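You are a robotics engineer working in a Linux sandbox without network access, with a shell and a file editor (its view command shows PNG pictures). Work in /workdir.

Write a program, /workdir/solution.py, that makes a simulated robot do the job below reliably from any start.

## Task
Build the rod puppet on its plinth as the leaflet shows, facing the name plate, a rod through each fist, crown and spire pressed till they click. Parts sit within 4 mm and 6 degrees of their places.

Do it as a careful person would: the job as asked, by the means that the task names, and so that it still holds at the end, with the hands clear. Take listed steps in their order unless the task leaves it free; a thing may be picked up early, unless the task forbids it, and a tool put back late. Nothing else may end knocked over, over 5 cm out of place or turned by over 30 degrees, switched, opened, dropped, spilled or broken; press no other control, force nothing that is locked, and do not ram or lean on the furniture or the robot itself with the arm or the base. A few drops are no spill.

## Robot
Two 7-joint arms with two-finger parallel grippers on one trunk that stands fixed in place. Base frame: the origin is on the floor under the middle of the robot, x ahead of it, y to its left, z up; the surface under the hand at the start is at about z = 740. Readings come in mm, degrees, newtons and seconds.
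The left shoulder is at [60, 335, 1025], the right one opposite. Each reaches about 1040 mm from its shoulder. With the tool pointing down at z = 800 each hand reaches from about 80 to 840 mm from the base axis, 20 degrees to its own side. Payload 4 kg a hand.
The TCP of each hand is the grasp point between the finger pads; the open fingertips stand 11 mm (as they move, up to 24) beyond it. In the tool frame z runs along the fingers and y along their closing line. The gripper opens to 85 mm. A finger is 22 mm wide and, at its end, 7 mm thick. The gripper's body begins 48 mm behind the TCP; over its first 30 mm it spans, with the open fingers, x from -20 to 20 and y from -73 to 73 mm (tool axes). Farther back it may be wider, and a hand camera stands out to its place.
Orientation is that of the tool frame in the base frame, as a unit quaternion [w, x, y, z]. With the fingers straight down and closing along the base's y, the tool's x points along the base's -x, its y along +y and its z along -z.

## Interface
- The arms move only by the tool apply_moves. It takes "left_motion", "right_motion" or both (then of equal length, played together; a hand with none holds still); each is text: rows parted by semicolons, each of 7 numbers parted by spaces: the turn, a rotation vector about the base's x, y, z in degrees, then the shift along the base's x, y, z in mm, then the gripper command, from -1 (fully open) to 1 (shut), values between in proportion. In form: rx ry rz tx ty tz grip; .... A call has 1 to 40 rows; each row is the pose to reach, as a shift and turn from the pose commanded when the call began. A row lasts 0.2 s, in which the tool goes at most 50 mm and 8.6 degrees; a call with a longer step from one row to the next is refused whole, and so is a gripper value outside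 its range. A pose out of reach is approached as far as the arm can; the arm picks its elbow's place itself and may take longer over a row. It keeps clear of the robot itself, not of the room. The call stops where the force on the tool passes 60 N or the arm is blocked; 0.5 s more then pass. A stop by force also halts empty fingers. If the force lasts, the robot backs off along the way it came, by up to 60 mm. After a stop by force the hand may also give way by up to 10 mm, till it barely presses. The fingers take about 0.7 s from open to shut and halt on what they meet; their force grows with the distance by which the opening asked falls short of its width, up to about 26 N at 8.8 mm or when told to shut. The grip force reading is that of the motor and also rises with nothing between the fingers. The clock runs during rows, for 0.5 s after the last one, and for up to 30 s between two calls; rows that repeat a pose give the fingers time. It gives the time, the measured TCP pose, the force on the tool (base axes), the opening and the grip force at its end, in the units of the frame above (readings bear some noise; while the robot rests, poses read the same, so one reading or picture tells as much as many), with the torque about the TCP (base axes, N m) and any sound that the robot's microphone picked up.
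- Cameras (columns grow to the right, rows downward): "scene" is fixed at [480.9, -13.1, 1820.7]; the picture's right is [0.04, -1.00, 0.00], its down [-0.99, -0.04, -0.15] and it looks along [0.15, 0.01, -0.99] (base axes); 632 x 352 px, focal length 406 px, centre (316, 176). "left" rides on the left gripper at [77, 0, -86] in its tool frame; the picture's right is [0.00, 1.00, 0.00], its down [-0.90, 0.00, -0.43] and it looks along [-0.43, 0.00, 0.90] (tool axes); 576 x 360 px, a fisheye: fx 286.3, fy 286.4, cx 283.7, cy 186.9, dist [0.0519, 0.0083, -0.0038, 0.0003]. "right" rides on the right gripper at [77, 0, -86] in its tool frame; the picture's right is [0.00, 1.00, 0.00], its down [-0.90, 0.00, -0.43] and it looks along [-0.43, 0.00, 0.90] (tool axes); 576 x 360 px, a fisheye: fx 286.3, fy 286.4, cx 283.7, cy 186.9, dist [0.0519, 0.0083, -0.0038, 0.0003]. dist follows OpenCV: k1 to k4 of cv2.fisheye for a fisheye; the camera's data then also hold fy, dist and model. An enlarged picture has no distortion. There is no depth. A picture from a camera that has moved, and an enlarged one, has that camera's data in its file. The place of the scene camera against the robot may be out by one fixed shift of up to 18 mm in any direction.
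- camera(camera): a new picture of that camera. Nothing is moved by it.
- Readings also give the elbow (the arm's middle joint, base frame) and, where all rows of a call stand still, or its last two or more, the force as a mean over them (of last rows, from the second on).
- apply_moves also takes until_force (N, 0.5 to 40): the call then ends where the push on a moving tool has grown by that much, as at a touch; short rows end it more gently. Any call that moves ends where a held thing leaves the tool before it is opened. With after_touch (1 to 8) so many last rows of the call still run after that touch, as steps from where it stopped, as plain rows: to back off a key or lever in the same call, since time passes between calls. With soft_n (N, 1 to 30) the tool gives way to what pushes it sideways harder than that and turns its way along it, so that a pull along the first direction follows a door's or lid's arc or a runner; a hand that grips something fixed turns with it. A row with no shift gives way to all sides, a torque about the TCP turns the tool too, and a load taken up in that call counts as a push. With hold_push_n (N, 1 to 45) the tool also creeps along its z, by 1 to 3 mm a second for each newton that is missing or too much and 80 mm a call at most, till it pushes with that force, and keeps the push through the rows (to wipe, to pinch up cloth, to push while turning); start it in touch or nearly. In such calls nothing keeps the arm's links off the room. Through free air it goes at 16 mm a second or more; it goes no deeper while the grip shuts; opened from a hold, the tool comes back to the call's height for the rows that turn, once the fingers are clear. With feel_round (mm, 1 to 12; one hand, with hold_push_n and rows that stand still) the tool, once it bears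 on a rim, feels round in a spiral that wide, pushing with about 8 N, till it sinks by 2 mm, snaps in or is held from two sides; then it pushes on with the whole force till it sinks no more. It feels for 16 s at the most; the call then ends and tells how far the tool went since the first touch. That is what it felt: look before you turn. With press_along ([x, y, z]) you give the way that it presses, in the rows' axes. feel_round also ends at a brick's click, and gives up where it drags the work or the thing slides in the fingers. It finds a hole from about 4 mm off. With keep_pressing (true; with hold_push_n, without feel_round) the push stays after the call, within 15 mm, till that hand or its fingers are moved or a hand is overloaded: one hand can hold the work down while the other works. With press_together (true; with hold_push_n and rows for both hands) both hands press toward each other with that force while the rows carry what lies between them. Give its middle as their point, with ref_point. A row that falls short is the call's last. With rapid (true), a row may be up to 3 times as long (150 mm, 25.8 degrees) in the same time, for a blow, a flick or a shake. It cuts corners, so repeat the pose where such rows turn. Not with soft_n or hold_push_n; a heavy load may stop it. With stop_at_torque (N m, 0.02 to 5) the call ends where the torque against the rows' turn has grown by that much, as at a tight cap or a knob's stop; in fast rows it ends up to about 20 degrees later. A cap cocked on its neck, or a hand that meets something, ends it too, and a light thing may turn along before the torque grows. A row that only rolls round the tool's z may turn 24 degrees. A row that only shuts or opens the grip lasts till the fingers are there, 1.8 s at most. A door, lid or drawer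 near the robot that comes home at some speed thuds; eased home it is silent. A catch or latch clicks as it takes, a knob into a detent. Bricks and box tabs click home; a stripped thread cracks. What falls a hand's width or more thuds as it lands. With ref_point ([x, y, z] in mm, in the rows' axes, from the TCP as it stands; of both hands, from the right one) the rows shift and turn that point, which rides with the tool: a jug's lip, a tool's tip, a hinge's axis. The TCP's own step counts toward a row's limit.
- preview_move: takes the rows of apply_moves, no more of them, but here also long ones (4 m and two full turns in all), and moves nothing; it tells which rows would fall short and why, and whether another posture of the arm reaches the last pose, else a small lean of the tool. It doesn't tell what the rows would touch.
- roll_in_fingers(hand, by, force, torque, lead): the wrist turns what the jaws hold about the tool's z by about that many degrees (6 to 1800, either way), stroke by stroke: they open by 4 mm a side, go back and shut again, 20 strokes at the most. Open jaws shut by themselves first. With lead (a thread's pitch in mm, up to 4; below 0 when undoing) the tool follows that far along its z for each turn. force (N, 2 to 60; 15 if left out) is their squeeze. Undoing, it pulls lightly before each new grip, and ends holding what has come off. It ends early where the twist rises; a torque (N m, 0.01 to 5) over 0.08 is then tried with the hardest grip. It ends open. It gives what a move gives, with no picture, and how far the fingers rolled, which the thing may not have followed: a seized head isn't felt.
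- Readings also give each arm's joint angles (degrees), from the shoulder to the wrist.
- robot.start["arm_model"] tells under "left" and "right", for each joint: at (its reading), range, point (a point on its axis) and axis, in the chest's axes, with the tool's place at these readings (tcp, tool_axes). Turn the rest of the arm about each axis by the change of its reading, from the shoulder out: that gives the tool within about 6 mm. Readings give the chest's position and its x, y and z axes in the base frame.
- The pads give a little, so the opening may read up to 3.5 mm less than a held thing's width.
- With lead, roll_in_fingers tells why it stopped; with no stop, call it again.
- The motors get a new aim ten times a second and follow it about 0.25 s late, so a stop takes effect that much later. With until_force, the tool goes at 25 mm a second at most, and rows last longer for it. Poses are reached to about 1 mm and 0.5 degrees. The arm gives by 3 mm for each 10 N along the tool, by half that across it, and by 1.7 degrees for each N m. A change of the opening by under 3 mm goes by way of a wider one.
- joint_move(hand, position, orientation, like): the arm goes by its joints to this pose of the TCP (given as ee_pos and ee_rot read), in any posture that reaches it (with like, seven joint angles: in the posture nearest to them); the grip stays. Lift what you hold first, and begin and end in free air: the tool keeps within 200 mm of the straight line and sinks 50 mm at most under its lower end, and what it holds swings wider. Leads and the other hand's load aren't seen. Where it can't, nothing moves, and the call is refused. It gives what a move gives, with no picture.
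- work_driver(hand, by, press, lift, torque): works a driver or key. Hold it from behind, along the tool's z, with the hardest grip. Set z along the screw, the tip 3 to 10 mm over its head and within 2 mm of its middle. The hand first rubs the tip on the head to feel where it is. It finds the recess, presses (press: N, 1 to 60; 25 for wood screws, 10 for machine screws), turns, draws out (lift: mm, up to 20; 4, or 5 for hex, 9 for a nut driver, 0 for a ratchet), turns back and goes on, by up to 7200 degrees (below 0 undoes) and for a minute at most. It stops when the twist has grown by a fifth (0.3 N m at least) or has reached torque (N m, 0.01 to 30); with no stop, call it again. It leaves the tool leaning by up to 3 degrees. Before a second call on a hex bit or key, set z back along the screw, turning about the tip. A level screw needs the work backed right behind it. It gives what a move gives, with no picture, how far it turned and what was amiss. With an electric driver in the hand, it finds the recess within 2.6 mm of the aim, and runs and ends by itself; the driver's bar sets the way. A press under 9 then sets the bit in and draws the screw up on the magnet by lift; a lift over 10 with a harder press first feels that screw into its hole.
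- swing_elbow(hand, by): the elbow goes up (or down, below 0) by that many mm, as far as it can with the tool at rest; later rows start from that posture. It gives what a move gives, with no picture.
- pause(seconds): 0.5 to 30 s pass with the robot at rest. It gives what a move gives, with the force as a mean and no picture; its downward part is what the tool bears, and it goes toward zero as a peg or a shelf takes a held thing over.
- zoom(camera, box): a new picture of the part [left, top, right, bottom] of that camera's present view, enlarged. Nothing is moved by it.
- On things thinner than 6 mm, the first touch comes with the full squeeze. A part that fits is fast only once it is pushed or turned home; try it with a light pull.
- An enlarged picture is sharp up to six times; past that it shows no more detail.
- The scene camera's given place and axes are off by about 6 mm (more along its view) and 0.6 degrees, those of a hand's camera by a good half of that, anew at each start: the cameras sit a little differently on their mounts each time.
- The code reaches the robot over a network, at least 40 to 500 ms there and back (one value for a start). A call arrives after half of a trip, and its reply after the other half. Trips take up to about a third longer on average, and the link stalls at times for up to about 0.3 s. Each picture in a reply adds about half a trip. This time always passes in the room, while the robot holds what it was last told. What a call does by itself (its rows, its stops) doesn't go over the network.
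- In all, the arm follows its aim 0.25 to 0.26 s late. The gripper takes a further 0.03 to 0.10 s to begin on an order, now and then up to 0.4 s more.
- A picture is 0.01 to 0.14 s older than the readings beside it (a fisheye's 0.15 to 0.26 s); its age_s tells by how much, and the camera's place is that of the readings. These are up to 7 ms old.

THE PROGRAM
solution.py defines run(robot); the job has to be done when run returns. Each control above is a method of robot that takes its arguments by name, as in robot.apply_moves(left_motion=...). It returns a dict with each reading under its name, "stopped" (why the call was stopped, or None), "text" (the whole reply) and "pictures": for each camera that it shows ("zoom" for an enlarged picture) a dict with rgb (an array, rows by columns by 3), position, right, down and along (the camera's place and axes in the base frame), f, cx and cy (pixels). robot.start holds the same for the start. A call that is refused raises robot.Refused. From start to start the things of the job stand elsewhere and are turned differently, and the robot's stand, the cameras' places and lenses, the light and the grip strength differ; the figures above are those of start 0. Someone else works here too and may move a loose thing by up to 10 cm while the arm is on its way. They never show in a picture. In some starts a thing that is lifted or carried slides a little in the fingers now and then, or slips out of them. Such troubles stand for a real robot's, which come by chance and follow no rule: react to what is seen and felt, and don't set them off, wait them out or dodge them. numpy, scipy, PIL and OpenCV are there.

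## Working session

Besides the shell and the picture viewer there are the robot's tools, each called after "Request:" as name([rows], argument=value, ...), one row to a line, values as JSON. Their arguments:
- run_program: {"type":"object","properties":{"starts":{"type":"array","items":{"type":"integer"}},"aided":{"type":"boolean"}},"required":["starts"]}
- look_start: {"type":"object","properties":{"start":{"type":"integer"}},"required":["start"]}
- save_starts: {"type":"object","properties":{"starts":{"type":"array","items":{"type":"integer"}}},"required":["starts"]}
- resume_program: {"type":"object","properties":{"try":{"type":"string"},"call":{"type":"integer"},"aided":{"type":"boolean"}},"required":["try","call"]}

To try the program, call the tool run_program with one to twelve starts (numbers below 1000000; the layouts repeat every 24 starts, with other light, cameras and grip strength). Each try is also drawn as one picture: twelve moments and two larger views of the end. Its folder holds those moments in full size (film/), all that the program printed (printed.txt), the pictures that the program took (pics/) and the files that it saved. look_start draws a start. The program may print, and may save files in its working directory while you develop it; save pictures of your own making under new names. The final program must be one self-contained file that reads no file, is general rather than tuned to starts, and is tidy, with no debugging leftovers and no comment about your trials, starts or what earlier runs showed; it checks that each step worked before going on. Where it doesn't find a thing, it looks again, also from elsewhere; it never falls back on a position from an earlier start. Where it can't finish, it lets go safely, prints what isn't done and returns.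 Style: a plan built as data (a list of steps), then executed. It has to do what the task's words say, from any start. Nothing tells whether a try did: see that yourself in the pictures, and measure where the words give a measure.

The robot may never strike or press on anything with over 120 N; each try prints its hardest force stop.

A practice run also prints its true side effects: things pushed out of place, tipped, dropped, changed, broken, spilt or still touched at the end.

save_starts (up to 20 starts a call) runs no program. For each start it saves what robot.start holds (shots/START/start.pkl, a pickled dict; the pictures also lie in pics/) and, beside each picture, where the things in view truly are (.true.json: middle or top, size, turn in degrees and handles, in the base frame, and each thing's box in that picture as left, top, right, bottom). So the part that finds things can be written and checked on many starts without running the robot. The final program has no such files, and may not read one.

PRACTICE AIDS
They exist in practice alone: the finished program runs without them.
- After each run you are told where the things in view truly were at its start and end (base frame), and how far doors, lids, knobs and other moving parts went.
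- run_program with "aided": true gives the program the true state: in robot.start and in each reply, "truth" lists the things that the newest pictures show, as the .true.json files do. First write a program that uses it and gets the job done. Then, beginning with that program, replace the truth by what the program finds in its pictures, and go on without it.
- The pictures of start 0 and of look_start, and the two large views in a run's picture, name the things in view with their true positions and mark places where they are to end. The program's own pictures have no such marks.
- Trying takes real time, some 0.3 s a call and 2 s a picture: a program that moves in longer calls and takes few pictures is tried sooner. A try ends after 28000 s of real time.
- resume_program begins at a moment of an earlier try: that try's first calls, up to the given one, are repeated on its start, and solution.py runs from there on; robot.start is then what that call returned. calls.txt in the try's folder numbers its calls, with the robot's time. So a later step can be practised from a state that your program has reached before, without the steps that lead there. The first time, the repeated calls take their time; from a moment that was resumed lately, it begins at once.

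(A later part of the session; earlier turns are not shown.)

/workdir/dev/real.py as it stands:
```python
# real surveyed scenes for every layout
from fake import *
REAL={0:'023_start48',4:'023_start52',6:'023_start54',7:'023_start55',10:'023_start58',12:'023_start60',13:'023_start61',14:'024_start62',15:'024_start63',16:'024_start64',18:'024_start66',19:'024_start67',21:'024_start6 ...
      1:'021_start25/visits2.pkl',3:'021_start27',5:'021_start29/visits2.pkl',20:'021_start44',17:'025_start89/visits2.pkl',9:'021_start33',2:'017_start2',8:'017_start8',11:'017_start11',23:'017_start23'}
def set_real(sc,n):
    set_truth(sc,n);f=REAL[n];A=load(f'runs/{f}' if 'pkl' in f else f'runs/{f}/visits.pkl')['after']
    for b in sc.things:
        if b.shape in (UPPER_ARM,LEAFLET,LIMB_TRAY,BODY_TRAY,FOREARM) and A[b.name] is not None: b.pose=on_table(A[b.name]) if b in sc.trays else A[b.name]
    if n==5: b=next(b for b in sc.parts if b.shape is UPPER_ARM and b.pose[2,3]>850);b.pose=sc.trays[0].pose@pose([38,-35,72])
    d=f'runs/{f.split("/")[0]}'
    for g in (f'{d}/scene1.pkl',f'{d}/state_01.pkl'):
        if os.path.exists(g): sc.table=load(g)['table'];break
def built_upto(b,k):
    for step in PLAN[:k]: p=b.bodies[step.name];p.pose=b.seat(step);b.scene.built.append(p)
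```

```bash
cd /workdir; for s in 20 4; do python3 dev/smoke2.py $s 0 > /tmp/s2_$s.txt 2>&1 & done; wait; head -12 /tmp/s2_20.txt /tmp/s2_4.txt | cut -c1-200
```

```text
==> /tmp/s2_20.txt <==
    Lost free_seat:2671
left forearm: the left hand rod had to come out again
35.68533754348755 r at[ 12  3 113.] z[-0.9 -0.2 -0.3] y[-0.3 1  0 ] w6 | l at[-22 -54  7.] z[ 1 -0.2 0 ] y[ 0 0 -1.] w10 | r at[ 16 -30  6.] z[-1  0.3 0 ] y[ 0 0 -1.] w12 | r at[ 11 -6 192.] z[-0.9 0.

==> /tmp/s2_4.txt <==
    NoWay free_seat:2670>set_down:2408>go:1293
left forearm: the left hand finds no clear way
    Stuck 
left forearm: the left hand rod has to wait
left forearm: the left hand finds no clear way
left forearm: the left hand finds no clear way
left forearm: the left hand finds no clear way
Traceback (most recent call last):
  File "/workdir/dev/smoke2.py", line 34, in <module>
    t=time.time();b.carry_out(PLAN[-1]);print(time.time()-t,' | '.join(log),b.undone())
                  ~~~~~~~~~~~^^^^^^^^^^
  File "/workdir/dev/all.py", line 2708, in carry_out
```

```bash
cd /workdir; grep -n "def rests" -B1 -A12 src/45_search.py; grep -n "SPOTS =" -A1 src/45_search.py; grep -n "def overhang" -A8 src/45_search.py; grep -n "landmarks" -A4 src/20_shapes.py | head -12; sed -n 1,24p src/50_room.py; sed -n 61,85p src/50_room.py
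```

```text
27-@lru_cache(maxsize=None)
28:def rests(shape):
29-    """Rotations in which a shape may come to lie on a table, the likely ones more often."""
30-    hull, weight = ConvexHull(shape.cloud), shape.surface[0].mean(0)
31-    downs = Rotation.random(300, np.random.default_rng(0)).apply(Z)
32-    for _ in range(40):
33-        downs = downs[:, None] + 0.06 * np.vstack([np.zeros(3), DIRECTIONS[::6]])
34-        heights = (unit(downs) @ (hull.points[hull.vertices] - weight).T).max(-1)
35-        downs = unit(downs[np.arange(len(downs)), heights.argmin(1)])
36-    return rot([swing(down, -Z) for down in downs])
37-
38-
39-def showing(views, body, most=None):
40-    """The views that show a body, the sharpest first."""
6:SPOTS = np.stack(np.meshgrid(np.arange(300, 1100, 6.0), np.arange(-800, 700, 6.0), 0), -1)[:, :, 0]
7-SHOULDERS, REACH = np.array([60, 335, 1025.0]), 1010.0
103:    def overhang(self, points):
104-        return np.max(points[..., :2] @ self.table[:, :2].T + self.table[:, 2], -1)
105-
106-    def misfit(self, shape, poses):
107-        """A measure of how far the poses lie off the table, or within it or a known body."""
108-        points = place(poses, shape.surface[0][:30])
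109-        depth = np.maximum(TABLE_Z - points[..., 2], -clearance(points[..., None, :], self.known, 0.0, False))
110-        return np.clip(depth / 3 - 1, 0, 2).mean(1) + np.clip(self.overhang(points.mean(1)) / 50, 0, None)
111-
83:        self.landmarks = np.outer([self.low[2], self.high[2]], Z) if self.round else corners[::len(corners) // 11]
84-
85-    @staticmethod
86-    def _faces(rings):
87-        after = np.roll(rings, -1, 1)

# ------------------------------------------------------------------------------- room and clearance

WALL_POINT, WALL_NORMAL = np.array([400, -600, 0.0]), heading(81)
TRUNK = np.array([(0, 0, z, 150) for z in (750, 870, 990)] + [(-60, 0, z, 110) for z in (1110, 1230, 1350)]
                 + [(60, y, z, 60) for y in (-335, 335) for z in (780, 860, 940)], float)


class Trouble(Exception):
    """Something didn't go as planned."""


class NoWay(Trouble):
    """A hand can't get to where it should."""


class Lost(Trouble):
    """A thing isn't where it was thought to be."""


class Stuck(Trouble):
    """A part is held in a way that is of no use."""


def apart(spheres, others):
    """The least distance between each set of spheres and one other set."""
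    sets = spheres.reshape(-1, *spheres.shape[-2:])
    least = np.empty(len(sets))
    for i, own in enumerate(sets):
        squares = np.sum(own[:, :3] ** 2, 1)[:, None] + np.sum(others[:, :3] ** 2, 1) - 2 * own[:, :3] @ others[:, :3].T
        least[i] = (np.sqrt(np.maximum(squares, 0)) - own[:, 3:] - others[:, 3]).min()
    return least.reshape(spheres.shape[:-2])


def bounds_clearance(points):
    return np.minimum(points[..., 2] - TABLE_Z, (points - WALL_POINT) @ WALL_NORMAL)


def clearance(spheres, bodies, enough=40.0, bounded=True):
    """The least distance of each set of spheres or points from the bodies, the table and the wall."""
    points, radii = spheres[..., :3].reshape(-1, 3), spheres[..., 3:].sum(-1).ravel()
    free = np.minimum(bounds_clearance(points) - radii, enough) if bounded else np.full(len(points), enough)
    squares = np.sum(points ** 2, 1)
    for body in bodies:
        centre = body.centre
        near = squares - 2 * points @ centre + centre @ centre < (body.shape.radius + radii + enough) ** 2
        if near.any():
            free[near] = np.minimum(free[near], body.distance(points[near]) - radii[near])
    return free.reshape(spheres.shape[:-1]).min(-1)
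```

```bash
cd /workdir; ls; wc -l src/*.py; cat dev/dev.json; cat dev/build.sh; grep -n "def " src/95_work.py
```

```text
__pycache__
dev
pics
runs
shots
solution.py
src
start0
    21 src/00_head.py
    85 src/10_geom.py
   170 src/20_shapes.py
   103 src/25_models.py
    81 src/30_kin.py
   412 src/40_vision.py
   199 src/45_search.py
    85 src/50_room.py
   318 src/55_hand.py
   303 src/60_scene.py
   194 src/65_grasps.py
    67 src/90_plan.py
   720 src/95_work.py
  2758 total
{"attempts":7}
#!/bin/bash
# usage: dev/build.sh [tail.py ...]
cd /workdir; cat src/*.py "$@" > solution.py; python3 -m py_compile solution.py && wc -l solution.py
16:def in_hand(hand, scale=1.0):
22:def leverage(tools):
27:def likeness(a, b):
32:def offset(shape, T, seat):
50:    def totals(self):
57:    def __init__(self, robot):
65:    def seat(self, step):
68:    def others(self, *bodies):
72:    def seen_well(self):
76:    def varied(self, costs):
82:    def placings(self, step, hand, tools, widths):
88:    def placings_as_held(self, step, hand):
91:    def takings(self, step, hand, handovers):
105:    def lift(self, step, part):
109:    def pickings(self, step, parts=None):
137:    def best_way(hand, ways, costs):
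143:    def watch(self, hand, sights, spheres, rival=None):
156:        def blindness(eye):
181:    def grip(self, hand, part, grasp, width):
201:    def approach(self, hand, thing, ways, widths, costs):
221:    def pick(self, step, parts=None):
237:    def make_room(self, step):
263:    def slides_freely(self, cargo, move):
271:    def slide_tray(self, tray, target):
291:    def put_trays_back(self):
299:    def relay(self, step, hand):
320:    def make_out(self, hand, earlier=()):
326:    def hand_over(self, giver, tools, widths, costs):
354:    def set_down(self, hand):
377:    def rest(self, step):
382:    def anchor(self, body, scale=1.0):
399:    def anchors(self, mate, scale=1.0):
404:    def entry(self, step, mate):
410:    def goal(self, step, mate):
417:    def sight(self, step, hand, mate, scale, earlier=()):
431:    def way_on(self, step, hand):
436:    def line_up(self, step, hand, mate, twice):
458:    def lower(self, hand, target, step, idle, slack, force):
475:    def enter(self, step, hand, mate):
494:    def press(self, step, hand, goal):
503:    def settle(self, step, hand, goal, idle):
519:    def insert(self, step, hand):
533:    def fit_part(self, step, hand):
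554:    def near_seat(self, step, part):
557:    def placed(self, step):
566:    def sits(self, step, height=4.0, turn=6.0):
572:    def home(self, step, *limits):
575:    def check(self, step):
585:    def adjust(self, step):
606:    def inspect(self):
622:    def free_seat(self, step):
635:    def attempt(self, step):
650:    def recover(self, due):
663:    def carry_out(self, goal):
687:    def finish(self):
693:    def undone(self):
696:    def stand_clear(self):
709:def run(robot):
```

```bash
cd /workdir; cat src/95_work.py
```

```text
# -------------------------------------------------------------------------------------------- work

HOVER, CLOSE, NEAR, ENTRY = 38.0, 12.0, 5.0, 6.0
MOST_HANDOVERS, ATTEMPTS = 3, 9
TOUCH, CLICK_FORCES = 4.0, (12, 20, 30)
WELL, HOPELESS = (2.2, 3.5), 30
SIGHTLINES = heading(np.arange(-120, 121, 20)[:, None], [-15, -30, -45, -60]).reshape(-1, 3)
GLANCES = (0, -27, 27)
MEETING_SPOTS = [(540, 0, 1060), (520, 110, 1000), (520, -110, 1000), (560, 0, 1150)]
TRAY_MOVES = np.array(list(itertools.product((0, -25, -50, -75, -100, -125, 25), (0, -30, 30, -60, 60), (0, -14, 14, -28, 28))))
RIDERS = {CENTRE_ROD: (TORSO, COLLAR), TORSO: (WING,)}
TAPS = [(0, 0, 0), (0, 0, 0), (1.4, 0, 0), (-1.4, 0, 0), (0, 1.4, 0), (0, -1.4, 0)]


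def in_hand(hand, scale=1.0):
    """How far a load may sit otherwise in the fingers than it is thought to."""
    arm = hand.load.centre - hand.tool[:3, 3]
    return scale * spread([2.5, 1.2, 2.5], np.array([4, 5, 4]) * min(1, 60 / (norm(arm) + 1)), hand.tool[:3, :3], arm)


def leverage(tools):
    """What it costs that these grasps lie off a tenon's axis, where a push on it tilts it."""
    return norm(place(tools, 14 * Z)[:, :2], axis=-1) / 10


def likeness(a, b):
    """How nearly two lines of sight agree, in space or as seen from above."""
    return max(abs(unit(a) @ unit(b)), abs(unit(a[:2]) @ unit(b[:2])))


def offset(shape, T, seat):
    """How far a part at this pose is from a seat, in mm and degrees."""
    turn = angle(T[:3, 2], seat[:3, 2]) if shape.round else gap(T, seat)[1]
    return norm(place(T, shape.centre) - place(seat, shape.centre)), turn


@dataclass
class Offer:
    """The grasps by which a hand can take a part; for each its ways there, their costs and the cost of going on."""
    hand: Hand
    part: Body
    tools: np.ndarray
    widths: np.ndarray
    ways: np.ndarray
    costs: np.ndarray
    onward: np.ndarray

    @property
    def totals(self):
        return self.costs + self.onward[:, None]


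class Builder:
    """Carries out the steps of the plan."""

    def __init__(self, robot):
        self.setbacks = Trouble, robot.Refused, ValueError
        self.scene = Scene(robot, [Body(step.name, step.shape) for step in PLAN])
        self.hands, self.plinth = self.scene.hands, self.scene.plinth
        self.bodies = {body.name: body for body in self.scene.things}
        self.rng = np.random.default_rng(0)
        self.troubles, self.doubts, self.tray_homes, self.clicked = {Lost}, 0, {}, set()

    def seat(self, step):
        return self.plinth.pose @ step.seat

    def others(self, *bodies):
        return [b for b in self.scene.known if b not in bodies]

    @property
    def seen_well(self):
        """The match that will do: the less the oftener the present step has gone wrong."""
        return max(SEEN_WELL - 0.05 * self.doubts, FOUND)

    def varied(self, costs):
        """The costs, shaken the more the oftener the present step has gone wrong."""
        return costs + min(self.doubts, 3) * self.rng.random(np.shape(costs))

    # Choosing hands and grasps

    def placings(self, step, hand, tools, widths):
        """The ways to fit a part by these grasps, and their costs."""
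        ways, costs = place_ways(hand, step.shape, self.seat(step), step.rise + HOVER, tools, widths,
                                 self.others(self.bodies[step.name]))
        return ways, costs + step.tenon * leverage(tools)[:, None]

    def placings_as_held(self, step, hand):
        return [v[0] for v in self.placings(step, hand, inv(hand.hold)[None], [hand.width])]

    def takings(self, step, hand, handovers):
        """The best grasps by which a hand could fit a part, or pass it on for so many more handovers:
        tool poses, openings and costs."""
        tools, widths, costs = grasps(step.shape)
        if not handovers:
            costs = costs + self.placings(step, hand, tools, widths)[1].min(1)
        turns = spins(step.shape)[::3]
        rows = shortlist(tools, costs, 60 // min(len(turns), 4), 2.2 if handovers else 1)
        tools, widths, costs = tools[rows], widths[rows], costs[rows]
        if handovers:
            costs = costs + passing_costs(tools, widths, *self.takings(step, hand.other, handovers - 1))
        rows = np.repeat(np.flatnonzero(np.isfinite(costs)), len(turns))
        return np.tile(turns, (len(rows) // len(turns), 1, 1)) @ tools[rows], widths[rows], costs[rows]

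    def lift(self, step, part):
        """How far a part has to be raised to come free."""
        return max(LIFT, step.rise + HOVER) if norm((part.pose - self.seat(step))[:2, 3]) < 10 else LIFT

    def pickings(self, step, parts=None):
        """The offer of a hand and one of the parts with which a step goes best."""
        parts, offers = parts or [p for p in self.scene.loose if p.shape is step.shape], []
        if not parts:
            raise Lost(f"the {step.name} wasn't found")
        for part, hand in itertools.product(parts, self.hands):
            tools, widths, own = grasps_for(part)
            ways, costs = pick_ways(hand, part, self.lift(step, part), tools, widths, self.scene.known)
            costs += self.varied(own)[:, None]
            if len(rows := shortlist(tools, costs.min(1), 500, 0.4)):
                onward = self.placings(step, hand, tools[rows], widths[rows])[1].min(1)
                offers.append(Offer(hand, part, tools[rows], widths[rows], ways[rows], costs[rows], onward))
        for handovers, hand in itertools.product(range(MOST_HANDOVERS), self.hands):
            best = min([offer.totals.min() for offer in offers], default=0)
            least = (handovers + 1) * (HANDOVER_COST + 3) + 4 * handovers
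            hopeful = [offer for offer in offers if offer.hand is hand and offer.costs.min() + least < best]
            takings = hopeful and self.takings(step, hand.other, handovers)
            for offer in hopeful:
                rows = shortlist(offer.tools, offer.costs.min(1), 30)
                passing = passing_costs(offer.tools[rows], offer.widths[rows], *takings)
                offer.onward[rows] = np.minimum(offer.onward[rows], passing)
        if not any(np.isfinite(offer.totals).any() for offer in offers):
            raise NoWay(f"no hand can pick up the {step.name}")
        return min(offers, key=lambda offer: offer.totals.min())

    # The second hand as an eye

    @staticmethod
    def best_way(hand, ways, costs):
        """The number of the way that a hand would take, and its spheres along it."""
        for best, _, spheres in hand.choices(ways, costs, MARGIN):
            return best, spheres
        raise NoWay(f"the {hand.side} hand finds no clear way")

    def watch(self, hand, sights, spheres, rival=None):
        """Puts a hand clear of the other's spheres along its way, where its camera has a good view of
        some bodies, each given with a point that matters.  It looks across the view of a rival eye,
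        or else across its own present one."""
        focus = np.mean([point for _, point in sights], 0)
        busy = swept(spheres, 45)
        solids = self.others(hand.other.load, *(body for body, _ in sights))
        now, patches = hand.camera.pose, []
        for body, point in sights:
            points, normals = place(body.pose, body.shape.surface[0][:1500]), body.shape.surface[1][:1500]
            near = np.argsort(norm(points - point, axis=1))[:300:5]
            patches.append((points[near], normals[near] @ body.pose[:3, :3].T))

        def blindness(eye):
            if rival is None and angle(focus - eye, focus - now[:3, 3]) < 32:
                return np.inf
            cost = 7 * likeness(focus - eye, focus - now[:3, 3]) if rival is None else 3.5 * likeness(focus - eye, focus - rival)
            for points, normals in patches:
                facing = np.sum(normals * unit(eye - points), 1) > 0.2
                cost += 6 * np.mean(np.r_[hidden((points + 3 * normals)[facing], eye, solids, spheres[0]), 1])
            crossing = max((focus - eye)[1] * hand.chain.outward, 0)
            return cost + abs(angle(eye - focus, Z) - 60) / 25 + max(norm(focus - eye), 300) / 250 + crossing / 150

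        poses = hand.viewpoints(focus, SIGHTLINES, [250, 330, 430], GLANCES).reshape(-1, 12 * len(GLANCES), 4, 4)
        poses = poses[hand.reaches(poses.reshape(-1, 1, 4, 4)).reshape(len(poses), -1).any(1)]
        costs = self.varied([blindness(eye) for eye in (poses[:, 0] @ hand.camera.mount)[:, :3, 3]])
        poses, costs = poses.reshape(-1, 4, 4), np.add.outer(costs, np.tile(np.abs(GLANCES) / 50, 12)).ravel()
        if (angle(focus - now[:3, 3], now[:3, :3] @ rot(X * 14) @ Z) < 25 and apart(hand.spheres(), busy) > 0
                and not self.doubts):
            poses, costs = np.concatenate([poses, hand.tool[None]]), np.r_[costs, blindness(now[:3, 3]) - 1.5]
        hand.open()
        try:
            self.scene.go(hand, poses[:, None], costs, 15, busy)
        except NoWay:
            hand.park(busy)

    # Taking hold

    def grip(self, hand, part, grasp, width):
        """From a little way back, closes the fingers on a part."""
        way, missed = backed(part.pose @ grasp, [40, 20, 8, 0]), Trouble if part is hand.other.load else Lost
        if finger_room(way[None], width + FINGER_PLAY, self.others(part))[0] < -1:
            raise Trouble(f"the fingers have no room at the {part.name}")
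        hand.slide(way[0], width + FINGER_PLAY, step=12, settle=3)
        hand.slide(way[2], step=4, settle=0, until_force=5)
        for _ in range(4):
            if hand.slide(shifted(way[3], -hand.lag), step=2, until_force=5)["stopped"] or gap(hand.tool, way[3])[0] < 1.2:
                break
        if gap(hand.tool, way[3])[0] > 3:
            hand.slide(way[0], step=8)
            raise missed(f"the fingers met something on their way to the {part.name}")
        hand.slide(opening=0)
        if not max(width - 5, EMPTY) < hand.width < width + 1.6:
            hand.slide(opening=max(width, hand.width) + FINGER_PLAY, settle=3)
            hand.slide(way[0], step=8)
            raise missed(f"the fingers didn't close on the {part.name}")
        hand.load, hand.hold, hand.clicked = part, inv(hand.tool) @ part.pose, False

    def approach(self, hand, thing, ways, widths, costs):
        """Goes the cheapest of the ways to a thing and looks at it from close by.  Gives the grasp and its width."""
        ways, widths, costs = ways.reshape(-1, 3, 4, 4), np.repeat(widths, costs.size // len(widths)), costs.ravel()
        hand.open()
        best, spheres = self.best_way(hand, ways, costs)
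        site = ways[best, 1, :3, 3]
        self.watch(hand.other, [(thing, site)], spheres, (ways[best, 0] @ hand.camera.mount)[:3, 3])
        near = [b for b in self.scene.loose if norm((b.centre - site)[:2]) < 230]
        if near and not self.doubts:
            for body in self.scene.missed(self.scene.pictures(extent(*near)), near):
                raise Lost(f"the {body.name} isn't where it was")
        best = self.scene.go(hand, ways, costs)
        grasp, views = inv(thing.pose) @ ways[best, 1], self.scene.pictures(extent(thing, margin=12))
        if (self.scene.locate({thing: spread([2.5, 2.5, 1.5], [2, 2, 3])}, views)[thing].match < self.seen_well
                or self.scene.missed(views, [thing])):
            raise Lost(f"the {thing.name} isn't where it was")
        if thing in self.scene.loose:
            ground(thing)
        return grasp, widths[best]

    def pick(self, step, parts=None):
        """Picks up a part for the step, and tells which hand has it."""
        try:
            offer = self.pickings(step, parts)
        except NoWay:
            self.make_room(step)
            offer = self.pickings(step, parts)
        hand, part = offer.hand, self.bodies[step.name]
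        part.pose, offer.part.pose = offer.part.pose, part.pose
        lift = self.lift(step, part)
        self.grip(hand, part, *self.approach(hand, part, offer.ways, offer.widths, offer.totals))
        hand.slide(shifted(hand.aim, lift * Z), step=6)
        return hand

    # Sliding a tray

    def make_room(self, step):
        """Slides a tray as little as will let a hand get at a part that stands on it or lies by it."""
        offers = []
        for part, tray in itertools.product(self.scene.loose, self.scene.trays):
            if part.shape is not step.shape or tray.pose is None or tray.distance(part.centre) > 70:
                continue
            tools, widths, own = grasps_for(part)
            room = finger_room(backed(part.pose @ tools, [0]), widths, [])
            rows = shortlist(tools, np.where((room > 1) | step.shape.round, own, np.inf), 90)
            tools, widths = tools[rows], widths[rows]
            onward = {hand: own[rows] + np.minimum(self.placings(step, hand, tools, widths)[1].min(1), 2 * HANDOVER_COST)
                      for hand in self.hands}
            cargo = [tray, *self.scene.riders(tray)]
            for x, y, turn in TRAY_MOVES[1:]:
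                move, cost = shifted(turned(np.eye(4), Z * turn, tray.centre), [x, y, 0]), math.hypot(x, y) / 25 + abs(turn) / 14
                if cost + 4 < min((offer[0] for offer in offers), default=np.inf) and self.slides_freely(cargo, move):
                    after = {b: Body(b.name, b.shape, move @ b.pose) if b in cargo else b for b in self.scene.known}
                    cost += self.varied(min(np.min(pick_ways(hand, after[part], LIFT, tools, widths, list(after.values()))[1]
                                                   .min(1) + onward[hand]) for hand in self.hands))
                    offers += [(cost, tray, move @ tray.pose)] * bool(np.isfinite(cost))
        for _, tray, target in sorted(offers, key=lambda offer: offer[0])[:6]:
            with contextlib.suppress(NoWay):
                self.tray_homes.setdefault(tray, tray.pose)
                return self.slide_tray(tray, target)
        raise Lost(f"no hand can get at the {step.name}")

    def slides_freely(self, cargo, move):
        """Whether a tray and what it carries stay on the table and come no nearer than 8 mm to anything."""
        points, tray = np.vstack([place(body.pose, body.shape.cloud) for body in cargo]), cargo[0].pose
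        way = place(between(tray, move @ tray, [0, 0.25, 0.5, 0.75, 1]) @ inv(tray), points)
        rooms = (clearance(way, [body], 8.0, False) for body in self.others(*cargo))
        return (Evidence([], [], self.scene.table).overhang(way[-1]).max() < 0
                and all(room[1:].min() >= room[0] for room in rooms))

    def slide_tray(self, tray, target):
        """Slides a tray by one of its posts to this pose."""
        cargo, (tools, widths, own) = [tray, *self.scene.riders(tray)], grasps(tray.shape)
        there, back = (np.stack([backed(T, [BACK_OFF])[:, 0], T, U], 1) for T, U in itertools.permutations([tray.pose @ tools, target @ tools]))
        costs = {hand: self.varied(own) + way_costs(hand, there, [0], [0, 8, 20, 40, BACK_OFF], widths, self.others(tray))
< truncated lines 276-428 >
...].errors_at(gate)
        return views, norm(errors[:2], 2)

    def way_on(self, step, hand):
        """The hand's spheres as they are now, with its load seated, and drawn back from there."""
        down = Z * (self.seat(step) - hand.load.pose)[2, 3]
        return moved(pose([0 * Z, down, down - BACK_OFF * hand.tool[:3, 2]]), hand.spheres(loaded=False))

    def line_up(self, step, hand, mate, twice):
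        """Brings the load's tip close over the place where it enters the mate."""
        for scale, height in ((1, CLOSE), (0.6, NEAR), (0.4, NEAR), (0.4, NEAR)):
            views, doubt = self.sight(step, hand, mate, scale)
            wanted = self.entry(step, mate) @ pose(height * Z)
            miss, turn = place(wanted, step.tip) - place(hand.load.pose, step.tip), gap(wanted, hand.load.pose)[1]
            if norm(miss[:2]) < 2 + doubt and abs(miss[2]) < 15 and turn < 2.5:
                break
            if turn > 6 and np.isinf(self.placings_as_held(step, hand)[1].min()):
                raise Trouble(f"the {step.name} has turned in the fingers")
            hand.carry(wanted, step=3, until_force=step.touch)
            views = ()
        gate = place(self.entry(step, mate), step.tip)
        one_sided = mate.shape is FOREARM and likeness(*(gate - h.camera.pose[:3, 3] for h in self.hands)) > 0.7
        for again in (twice or one_sided, False):
            if again or doubt > (0.27 if step.tenon else 0.45):
                with contextlib.suppress(NoWay):
                    self.watch(hand.other, [(hand.load, gate), (mate, gate)], self.way_on(step, hand))
                views, doubt = self.sight(step, hand, mate, 0.7, views)
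                doubt *= 0.7
        hand.carry(self.entry(step, mate) @ pose(NEAR * Z), step=2, until_force=step.touch)

    def lower(self, hand, target, step, idle, slack, force):
        """Lowers the load to a pose, giving way to what pushes it aside.  Tells whether it came within
        the slack of it, and by how much it gave way."""
        give = np.zeros(3)
        for _ in range(6):
            stopped = hand.carry(shifted(target, give), step=step, until_force=force)["stopped"]
            if not stopped or hand.load.pose[2, 3] - target[2, 3] < slack:
                return True, give
            hand.rest()
            side = (hand.force - idle) * [1, 1, 0]
            if norm(side) < 2.2 or norm(give) > 4:
                break
            give = give + unit(side) * np.clip(0.2 * norm(side), 0.6, 1.5)
            hand.slide(shifted(hand.aim, 0.5 * Z + unit(side) * 0.6), step=1)
            step = min(step, 2)
        return False, give

    def enter(self, step, hand, mate):
        """Gets the load's tip into the mate; gives the force on the free hand and how far it was led aside."""
        for attempt, tap in enumerate(np.array(TAPS)):
            self.line_up(step, hand, mate, attempt == 1)
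            entry = shifted(self.entry(step, mate), tap)
            hand.carry(entry @ pose(2 * Z), step=1, until_force=step.touch)
            hand.rest()
            idle, depth = hand.force, 4 if step.clicks else ENTRY
            done, give = self.lower(hand, entry @ pose(-depth * Z), 0.55, idle, 1.3, step.touch)
            if done and (step.tenon or mate.shape is FOREARM):
                self.sight(step, hand, mate, 1)
                entry = self.entry(step, mate)
                sunk = place(hand.load.pose, step.tip) - place(entry, step.tip)
                done, give = sunk[2] < -3 and norm(sunk[:2]) < 3.5, sunk * [1, 1, 0] - tap
            if done:
                return idle, tap + give
            hand.carry(entry @ pose(NEAR * Z), step=2)
        raise Trouble(f"the {step.name} doesn't go into the {mate.name}")

    def press(self, step, hand, goal):
        """Presses the load home till it clicks."""
        for force in CLICK_FORCES:
            if not hand.clicked:
                hand.carry(shifted(goal, -(3 + 0.8 * force) * Z), step=0.9, until_force=force)
                hand.slide(pose(hand.tool[:3, 3] + 2 * Z, hand.aim[:3, :3]), step=2)
        if hand.clicked:
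            self.clicked.add(step.name)

    def settle(self, step, hand, goal, idle):
        """Takes the load the last of its way; where it sticks, looks, sets it straight and pushes harder."""
        if step.clicks:
            return self.press(step, hand, goal)
        for force in (step.touch, 5, 8):
            beyond = 2 if step.tenon else 4
            self.lower(hand, shifted(goal, -beyond * Z), 0.7, idle, beyond + 1.5, force)
            if (hand.load.pose - goal)[2, 3] > 1.5:
                self.sight(step, hand, self.bodies[step.mate], 1)
                goal = self.goal(step, self.bodies[step.mate])
            if (rise := (hand.load.pose - goal)[2, 3]) <= 1.5:
                return
            hand.carry(shifted(goal, rise * Z), step=1, until_force=force)
        if rise > 12:
            raise Trouble(f"the {step.name} sticks above its seat")

    def insert(self, step, hand):
        """Lowers the load from over its seat, through all its mates, until it rests."""
        heights = [rise + CLOSE for rise in step.through.values()][1:] + [0]
        for name, height in zip(step.through, heights):
            mate = self.bodies[name]
            idle, give = self.enter(step, hand, mate)
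            goal = shifted(self.goal(step, mate), give * (name == "plinth" or step.tenon or step.clicks))
            if (hand.load.pose - goal)[2, 3] > height + 12:
                through, give = self.lower(hand, shifted(goal, (height or 7) * Z), 4, idle, 5, step.touch)
                if height and not through:
                    raise Trouble(f"the {step.name} sticks in the {name}")
                goal = shifted(goal, give)
        self.settle(step, hand, goal, idle)

    def fit_part(self, step, hand):
        """Carries the load to the puppet, fits it and lets go."""
        part = hand.load
        ways, costs = self.placings_as_held(step, hand)
        best, spheres = self.best_way(hand, ways, costs := self.varied(costs))
        there = Body(part.name, part.shape, ways[best, 0] @ hand.hold)
        sights = [(there, place(there.pose, step.tip))]
        sights += [(self.bodies[name], place(self.seat(step), step.tip + rise * Z)) for name, rise in step.through.items()]
        self.watch(hand.other, sights, spheres[:, :len(hand.spheres(loaded=False))], (ways[best, 0] @ hand.camera.mount)[:3, 3])
        top = ways[self.scene.go(hand, ways, costs), 0, 2, 3]
        try:
            self.insert(step, hand)
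        except Trouble:
            up = shifted(hand.aim, Z * max(top - hand.aim[2, 3], 0))
            if not hand.load or hand.slide(up, step=5, until_force=10)["stopped"]:
                hand.let_go(20)
            raise
        hand.let_go()

    # Checking

    def near_seat(self, step, part):
        return np.all(np.less(offset(step.shape, part.pose, self.seat(step)), (12, 25)))

    def placed(self, step):
        """Whether a part for the step stands in its mate; if so, it becomes the step's part."""
        part = self.bodies[step.name]
        for found in self.scene.loose:
            if found.shape is step.shape and self.near_seat(step, found):
                part.pose, found.pose = found.pose, part.pose
                return True
        return False

    def sits(self, step, height=4.0, turn=6.0):
        """Whether a part that stands in its mate is far enough down and turned rightly."""
        T = self.bodies[step.name].pose
        return (T is not None and self.bodies[step.mate].pose is not None and (T - self.rest(step))[2, 3] < height
                and (step.shape.round or abs(rotvec(T[:3, :3] @ self.seat(step)[:3, :3].T)[2]) < turn))

    def home(self, step, *limits):
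        return self.sits(step, *limits) and (step.name in self.clicked or not step.clicks)

    def check(self, step):
        """Looks whether the part that was let go stands in its mate."""
        part, mate = self.bodies[step.name], self.bodies[next(iter(step.through))]
        views = self.scene.pictures(extent(part, mate, self.plinth), extent(part, margin=20))
        fits = self.scene.locate({part: spread([1.5, 1.5, 2], 2.5), **self.anchors(mate)}, views)
        if fits[mate].match < FOUND and fits[mate].length > 150:
            raise Lost(f"the {mate.name} doesn't stand in its place")
        if fits[part].match < self.seen_well or not self.near_seat(step, part):
            raise Lost(f"the {step.name} doesn't stand in its place")

    def adjust(self, step):
        """Takes hold of a part where it stands, turns it straight and pushes it home."""
        part, (tools, widths, own) = self.bodies[step.name], grasps(step.shape)
        offers = {hand: pick_ways(hand, part, 0, tools, widths, self.scene.known) for hand in self.hands}
        own = self.varied(own + step.tenon * leverage(tools))[:, None]
        hand = min(offers, key=lambda h: np.min(offers[h][1] + own))
        ways, costs = offers[hand]
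        grasp, width = self.approach(hand, part, ways, widths, costs + own)
        if self.home(step, *WELL):
            return
        self.grip(hand, part, grasp, width)
        try:
            hand.rest()
            idle, T = hand.force, part.pose
            turn = 0 if step.shape.round else rotvec(self.seat(step)[:3, :3] @ T[:3, :3].T)[2]
            hand.carry(T := turned(T, Z * turn, T[:3, 3]), step=1, until_force=6)
            self.settle(step, hand, shifted(T, Z * min((self.rest(step) - T)[2, 3], 0)), idle)
        finally:
            hand.let_go()
        self.check(step)

    def inspect(self):
        """Measures the whole puppet from all the sides that the hands can get to, and forgets the
        parts that aren't there.  The centre rod is hidden by then."""
        views, built = [], self.scene.built
        for azimuth, elevation in ((-55, -25), (-5, -35)):
            for hand in self.hands:
                views += self.scene.visit(hand, place(self.plinth.pose, 150 * Z), azimuth, elevation, extent(*built),
                                          extent(self.plinth, *built), distance=330)
        spreads = {body: spread([1.5, 1.5, 0.7], [1.5, 1.5, 3]) for body in built if body.shape is not CENTRE_ROD}
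        fits = self.scene.locate({self.plinth: self.anchor(self.plinth), **spreads}, views)
        for body in spreads:
            if fits[body].match < FOUND and fits[body].length > 300:
                body.pose = None

    # Going through the plan

    def free_seat(self, step):
        """Sees to it that the step's mates are there, and draws out a hand rod that would be in its way."""
        if not set(step.through) <= {body.name for body in (self.plinth, *self.scene.built) if body.pose is not None}:
            raise Lost(f"the {step.mate} isn't ready for the {step.name}")
        for later in PLAN:
            part = self.bodies[later.name]
            if later.covers(step) and (part in self.scene.built or self.placed(later)):
                if later.shape is not HAND_ROD:
                    raise NoWay(f"the {later.name} covers the seat of the {step.name}")
                self.scene.built = [body for body in self.scene.built if body is not part]
                self.set_down(self.pick(later, [part]))
                raise Lost(f"the {later.name} had to come out again")

    def attempt(self, step):
        if not self.placed(step) or self.doubts == 3 and not self.sits(step):
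            holder = next((hand for hand in self.hands if hand.load), None)
            if holder and holder.load.name != step.name:
                raise Stuck(f"the {holder.load.name} has to wait")
            self.free_seat(step)
            self.fit_part(step, self.relay(step, holder or self.pick(step)))
            self.check(step)
        for _ in range(2):
            if not self.home(step, *WELL):
                with contextlib.suppress(NoWay):
                    self.adjust(step)
        if not self.sits(step) or not self.home(step) and self.doubts < 2:
            raise Trouble(f"the {step.name} isn't home")

    def recover(self, due):
        """Gets ready for a new attempt after the troubles that there have been."""
        if NoWay in self.troubles:
            self.scene.park_both()
        for hand in self.hands:
            if hand.load and (Stuck in self.troubles or self.doubts == 6):
                self.set_down(hand)
                self.troubles.add(Lost)
            hand.open()
        if Lost in self.troubles:
            self.scene.survey([(step.shape, step.seat) for step in due])
        self.troubles.clear()

    def carry_out(self, goal):
        """Does a step, and again any earlier one whose part comes off meanwhile.  After a trouble it
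        looks again and tries another way."""
        steps, failures = PLAN[:PLAN.index(goal) + 1], Counter()
        while due := [step for step in steps if self.bodies[step.name] not in self.scene.built]:
            step, self.doubts = due[0], failures[due[0].name]
            if self.doubts == ATTEMPTS:
                raise Trouble(f"the {step.name} couldn't be fitted")
            try:
                if self.troubles:
                    self.recover(due)
                else:
                    self.attempt(step)
                    self.scene.built.append(self.bodies[step.name])
            except self.setbacks as trouble:
                print(f"{step.name}: {trouble}")
                self.troubles.add(type(trouble))
                failures[step.name] += 1
        self.doubts = 0
        try:
            self.put_trays_back()
        except self.setbacks as trouble:
            self.troubles.add(type(trouble))

    def finish(self):
        """Looks the puppet over, and does those steps again whose parts have moved since."""
        self.inspect()
        self.scene.built = [body for body in self.scene.built if self.sits(STEPS[body.name], 3, 4.5)]
        self.carry_out(PLAN[-1])

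    def undone(self):
        return [step.name for step in PLAN if self.bodies[step.name] not in self.scene.built or not self.home(step)]

    def stand_clear(self):
        """Lays down what is still held, puts the trays back and takes both hands away."""
        for hand in self.hands * 3:
            with contextlib.suppress(*self.setbacks):
                if hand.load:
                    self.set_down(hand)
        with contextlib.suppress(*self.setbacks):
            self.put_trays_back()
        for hand in self.hands * 2:
            with contextlib.suppress(*self.setbacks):
                hand.park()


def run(robot):
    builder = Builder(robot)
    try:
        for step in PLAN:
            builder.carry_out(step)
        builder.finish()
    except builder.setbacks as trouble:
        print(f"Stopped, as {trouble}.")
    finally:
        builder.stand_clear()
    undone = builder.undone()
    print("Not done: " + ", ".join(undone) if undone else "The puppet is built.")
```

```bash
cd /workdir; sed -n 274,432p src/95_work.py
```

```text
        there, back = (np.stack([backed(T, [BACK_OFF])[:, 0], T, U], 1) for T, U in itertools.permutations([tray.pose @ tools, target @ tools]))
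        costs = {hand: self.varied(own) + way_costs(hand, there, [0], [0, 8, 20, 40, BACK_OFF], widths, self.others(tray))
                 + way_costs(hand, back, [0], [0, 8, 20, 40, BACK_OFF], widths, self.others(*cargo)) for hand in self.hands}
        hand = min(costs, key=lambda h: costs[h].min())
        seats = {body: inv(tray.pose) @ body.pose for body in cargo[1:]}
        self.grip(hand, tray, *self.approach(hand, tray, there, widths, costs[hand]))
        hand.carry(shifted(target, Z * (tray.pose[2, 3] - target[2, 3] + 0.5)), step=3, until_force=15)
        hand.let_go()
        for body, seat in seats.items():
            body.pose = tray.pose @ seat
        evidence = Evidence(self.scene.pictures(extent(*cargo, margin=25)), self.others(*cargo), self.scene.table)
        found = evidence.polish(tray, evidence.weigh(tray, [tray.pose], standing(tray.shape), 1.5), standing(tray.shape), 1.5)
        if found.quality < FOUND:
            raise Lost(f"the {tray.name} can't be made out")
        for body, seat in {**seats, tray: np.eye(4)}.items():
            body.pose = on_table(found.pose) @ seat

    def put_trays_back(self):
        for tray, home in self.tray_homes.items():
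            if tray.pose is not None and np.any(np.greater(gap(tray.pose, home), (28, 16))):
                if self.slides_freely([tray, *self.scene.riders(tray)], home @ inv(tray.pose)):
                    self.slide_tray(tray, home)

    # Changing grasps

    def relay(self, step, hand):
        """Passes the load from hand to hand till it is held in a grasp that serves; tells which hand has it."""
        for passes in range(MOST_HANDOVERS + 1):
            ways, costs = self.placings_as_held(step, hand)
            direct = next((costs[best] for best, _, _ in hand.choices(ways, costs, MARGIN)), np.inf)
            direct += HOPELESS * (self.doubts == 4 and not passes)
            if direct < 16 + 3 * self.doubts:
                break
            for handovers in range(MOST_HANDOVERS):
                tools, widths, costs = self.takings(step, hand.other, handovers)
                costs = self.varied(costs + sharing_costs(inv(hand.hold), hand.width, tools, widths, 3))
                rows = np.argsort(costs)[:min(10, np.sum(costs + HANDOVER_COST < direct))]
                if len(rows) or direct < HOPELESS:
                    break
            if not len(rows):
                if np.isinf(direct):
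                    raise Stuck(f"neither hand can fit the {step.name} as it is held")
                break
            hand = self.hand_over(hand, tools[rows], widths[rows], costs[rows])
        return hand

    def make_out(self, hand, earlier=()):
        """Measures how the load sits in the fingers.  Gives the views and the match."""
        views = [*earlier, *self.scene.pictures(extent(hand.load, margin=22))]
        self.scene.seek_load(hand, views)
        return views, self.scene.locate({hand.load: in_hand(hand)}, views)[hand.load].match

    def hand_over(self, giver, tools, widths, costs):
        """Passes the load to the other hand, which takes it by one of these grasps."""
        taker, part = giver.other, giver.load
        pointings = heading(-giver.chain.outward * np.array([[20], [45], [70], [95]]), [10, -15, -40, -65]).reshape(-1, 1, 3)
        turns = axes_from(pointings, np.cross(pointings, Z)) @ rot(Z * np.arange(0, 360, 30.0)[:, None])
        gives = backed(pose(np.reshape(MEETING_SPOTS, (-1, 1, 3)), turns.reshape(-1, 3, 3)).reshape(-1, 4, 4), [0, BACK_OFF])
        effort = giver.efforts(gives)[0].min(1)
        gives = gives[np.argsort(effort)[:300]]
        takes = backed(gives[:, :1] @ giver.hold @ tools, [BACK_OFF, 0])
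        totals = np.array([taker.efforts(ways)[0].min(1) for ways in takes]) + costs + self.varied(np.zeros((len(takes), 1)))
        totals[clearance(moved(takes[:, :, 0], gripper(85)), self.others(part)) < 15] = np.inf
        busy = swept(self.best_way(giver, gives, totals.min(1))[1], 35)
        taker.open()
        taker.park(busy)
        meeting = giver.go(gives, totals.min(1), 25)
        best = taker.go(takes[meeting, :, :1], totals[meeting], 3)
        views, match = self.make_out(giver)
        if match < SEEN_WELL:
            self.watch(taker, [(part, part.centre)], giver.spheres(loaded=False)[None])
            if self.make_out(giver, views)[1] < FOUND:
                raise Trouble(f"the {part.name} can't be made out in the fingers")
            best = taker.go(backed(part.pose @ tools, [BACK_OFF]), totals[meeting], 3)
        if np.isinf(sharing_costs(inv(giver.hold), giver.width, tools[[best]], widths[[best]], 1)[0]):
            raise Trouble(f"the {part.name} has slid in the fingers")
        self.grip(taker, part, tools[best], widths[best])
        giver.let_go()
        return taker

    def set_down(self, hand):
        """Lays the load on a free spot of the table."""
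        part, shape = hand.load, hand.load.shape
        spots = SPOTS[::5, ::5].reshape(-1, 3) + Z * (TABLE_Z + 10)
        spots = spots[Evidence([], [], self.scene.table).overhang(spots) < -shape.radius - 40]
        spots = spots[clearance(spots[:, None], self.others(part), 200.0, False) > shape.radius + 25]
        if not len(spots):
            raise NoWay(f"there is no room to lay the {part.name} down")
        turns = rot(Z * self.rng.uniform(0, 360, (1500, 1))) @ np.tile(rests(shape), (5, 1, 1))
        places = spots[self.rng.integers(len(spots), size=len(turns))] - turns @ shape.centre
        drops = self.rng.choice([0, 0, 10, 25], len(turns))
        places[:, 2] = TABLE_Z + drops - (turns[:, 2] @ shape.cloud.T).min(1)
        at = pose(places, turns) @ inv(hand.hold)
        ways = np.stack([shifted(at, 45 * Z), at, backed(at, [BACK_OFF])[:, 0]], 1)
        costs = way_costs(hand, ways, [0, 20], [0, 20, BACK_OFF], np.full(len(ways), hand.width), self.others(part))
        hand.other.park(hand.spheres())
        best = hand.go(ways, costs + drops / 2 + norm(places - WORK_AREA, axis=1) / 60)
        hand.slide(shifted(ways[best, 1], 12 * Z), step=4, until_force=TOUCH)
        hand.slide(shifted(hand.aim, -20 * Z), step=1, until_force=TOUCH)
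        hand.let_go()

    # Fitting a part

    def rest(self, step):
        """The step's seat on what carries it, as that stands now."""
        carrier = self.bodies[step.mate] if step.tenon else self.plinth
        return carrier.pose @ inv(SEATS[carrier.name]) @ step.seat

    def anchor(self, body, scale=1.0):
        """Takes a built part to rest on its seat, and tells how far its play may have taken it from there."""
        if body is self.plinth:
            return spread([1.5, 1.5, 0.5], [0.1, 0.1, 0.5]) * scale
        step = STEPS[body.name]
        aside, above = norm(step.position[:2]), step.position[2]
        upright = body.shape in (TORSO, HEAD, CROWN)
        body.pose = pose(self.rest(step)[:3, 3], rot(swing(body.pose[:3, 2], Z) * upright) @ body.pose[:3, :3])
        body.riders = [b for b in self.scene.built if b.shape in RIDERS.get(body.shape, ()) and b.pose is not None]
        for rider in body.riders:
            T = body.pose @ inv(step.seat) @ SEATS[rider.name]
            spun = pose(T[:3, 3], rot(swing(rider.pose[:3, 2], T[:3, 2])) @ rider.pose[:3, :3])
            rider.pose = T if STEPS[rider.name].tenon else spun
        tilt = 0.6 if upright else 1.5 * scale
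        return spread([0.6 + above / 150 + aside / 60] * 2 + [0.5 + aside / 80], [tilt, tilt, 4 * scale],
                      arm=body.centre - body.pose[:3, 3])

    def anchors(self, mate, scale=1.0):
        """The spreads of a mate, of the plinth and of what is plugged into the mate and shows its turn."""
        spreads = {body: self.anchor(body, scale) for body in (mate, self.plinth)}
        return spreads | {b: spread(0.5, 1, arm=b.centre - b.pose[:3, 3]) for b in mate.riders if STEPS[b.name].tenon}

    def entry(self, step, mate):
        """The pose at which the part's tip just meets its mate as that stands now."""
        met = mate.pose @ inv(SEATS[mate.name]) @ shifted(step.seat, step.through[mate.name] * Z)
        spun = self.bodies[step.name].pose if step.shape.round else self.seat(step)
        return met if step.tenon else pose(met[:3, 3], rot(swing(spun[:3, 2], Z)) @ spun[:3, :3])

    def goal(self, step, mate):
        """The pose at which the part sits in its mate, with the mate drawn straight as far as it is loose."""
        T, seat = self.entry(step, mate) @ pose(-step.through[mate.name] * Z), self.seat(step)
        if step.tenon:
            return turned(T, Z * rotvec(seat[:3, :3] @ T[:3, :3].T)[2], mate.pose[:3, 3])
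        return T if step.clicks else shifted(T, (seat - T)[:3, 3] * [1, 1, 0])

    def sight(self, step, hand, mate, scale, earlier=()):
        """Measures the load against its mate.  Gives the views and the doubt that is left, in mm."""
        part, gate, anchors = hand.load, place(self.entry(step, mate), step.tip), self.anchors(mate, scale)
        views = [*earlier, *self.scene.pictures(extent(part, *mate.group, self.plinth),
                                                np.vstack([box_round(p, 32, 70) for p in (gate, place(part.pose, step.tip))]))]
        if scale >= 1:
            self.scene.seek_load(hand, views)
        fits = self.scene.locate({part: in_hand(hand, scale), **anchors}, views)
        for body in (part, mate):
            if fits[body].match < self.seen_well and fits[body].length > 150:
                raise (Trouble if body is part else Lost)(f"the {body.name} can't be made out")
        errors = fits[part].errors_at(place(part.pose, step.tip)) - fits[mate].errors_at(gate)
        return views, norm(errors[:2], 2)

    def way_on(self, step, hand):
        """The hand's spheres as they are now, with its load seated, and drawn back from there."""
```

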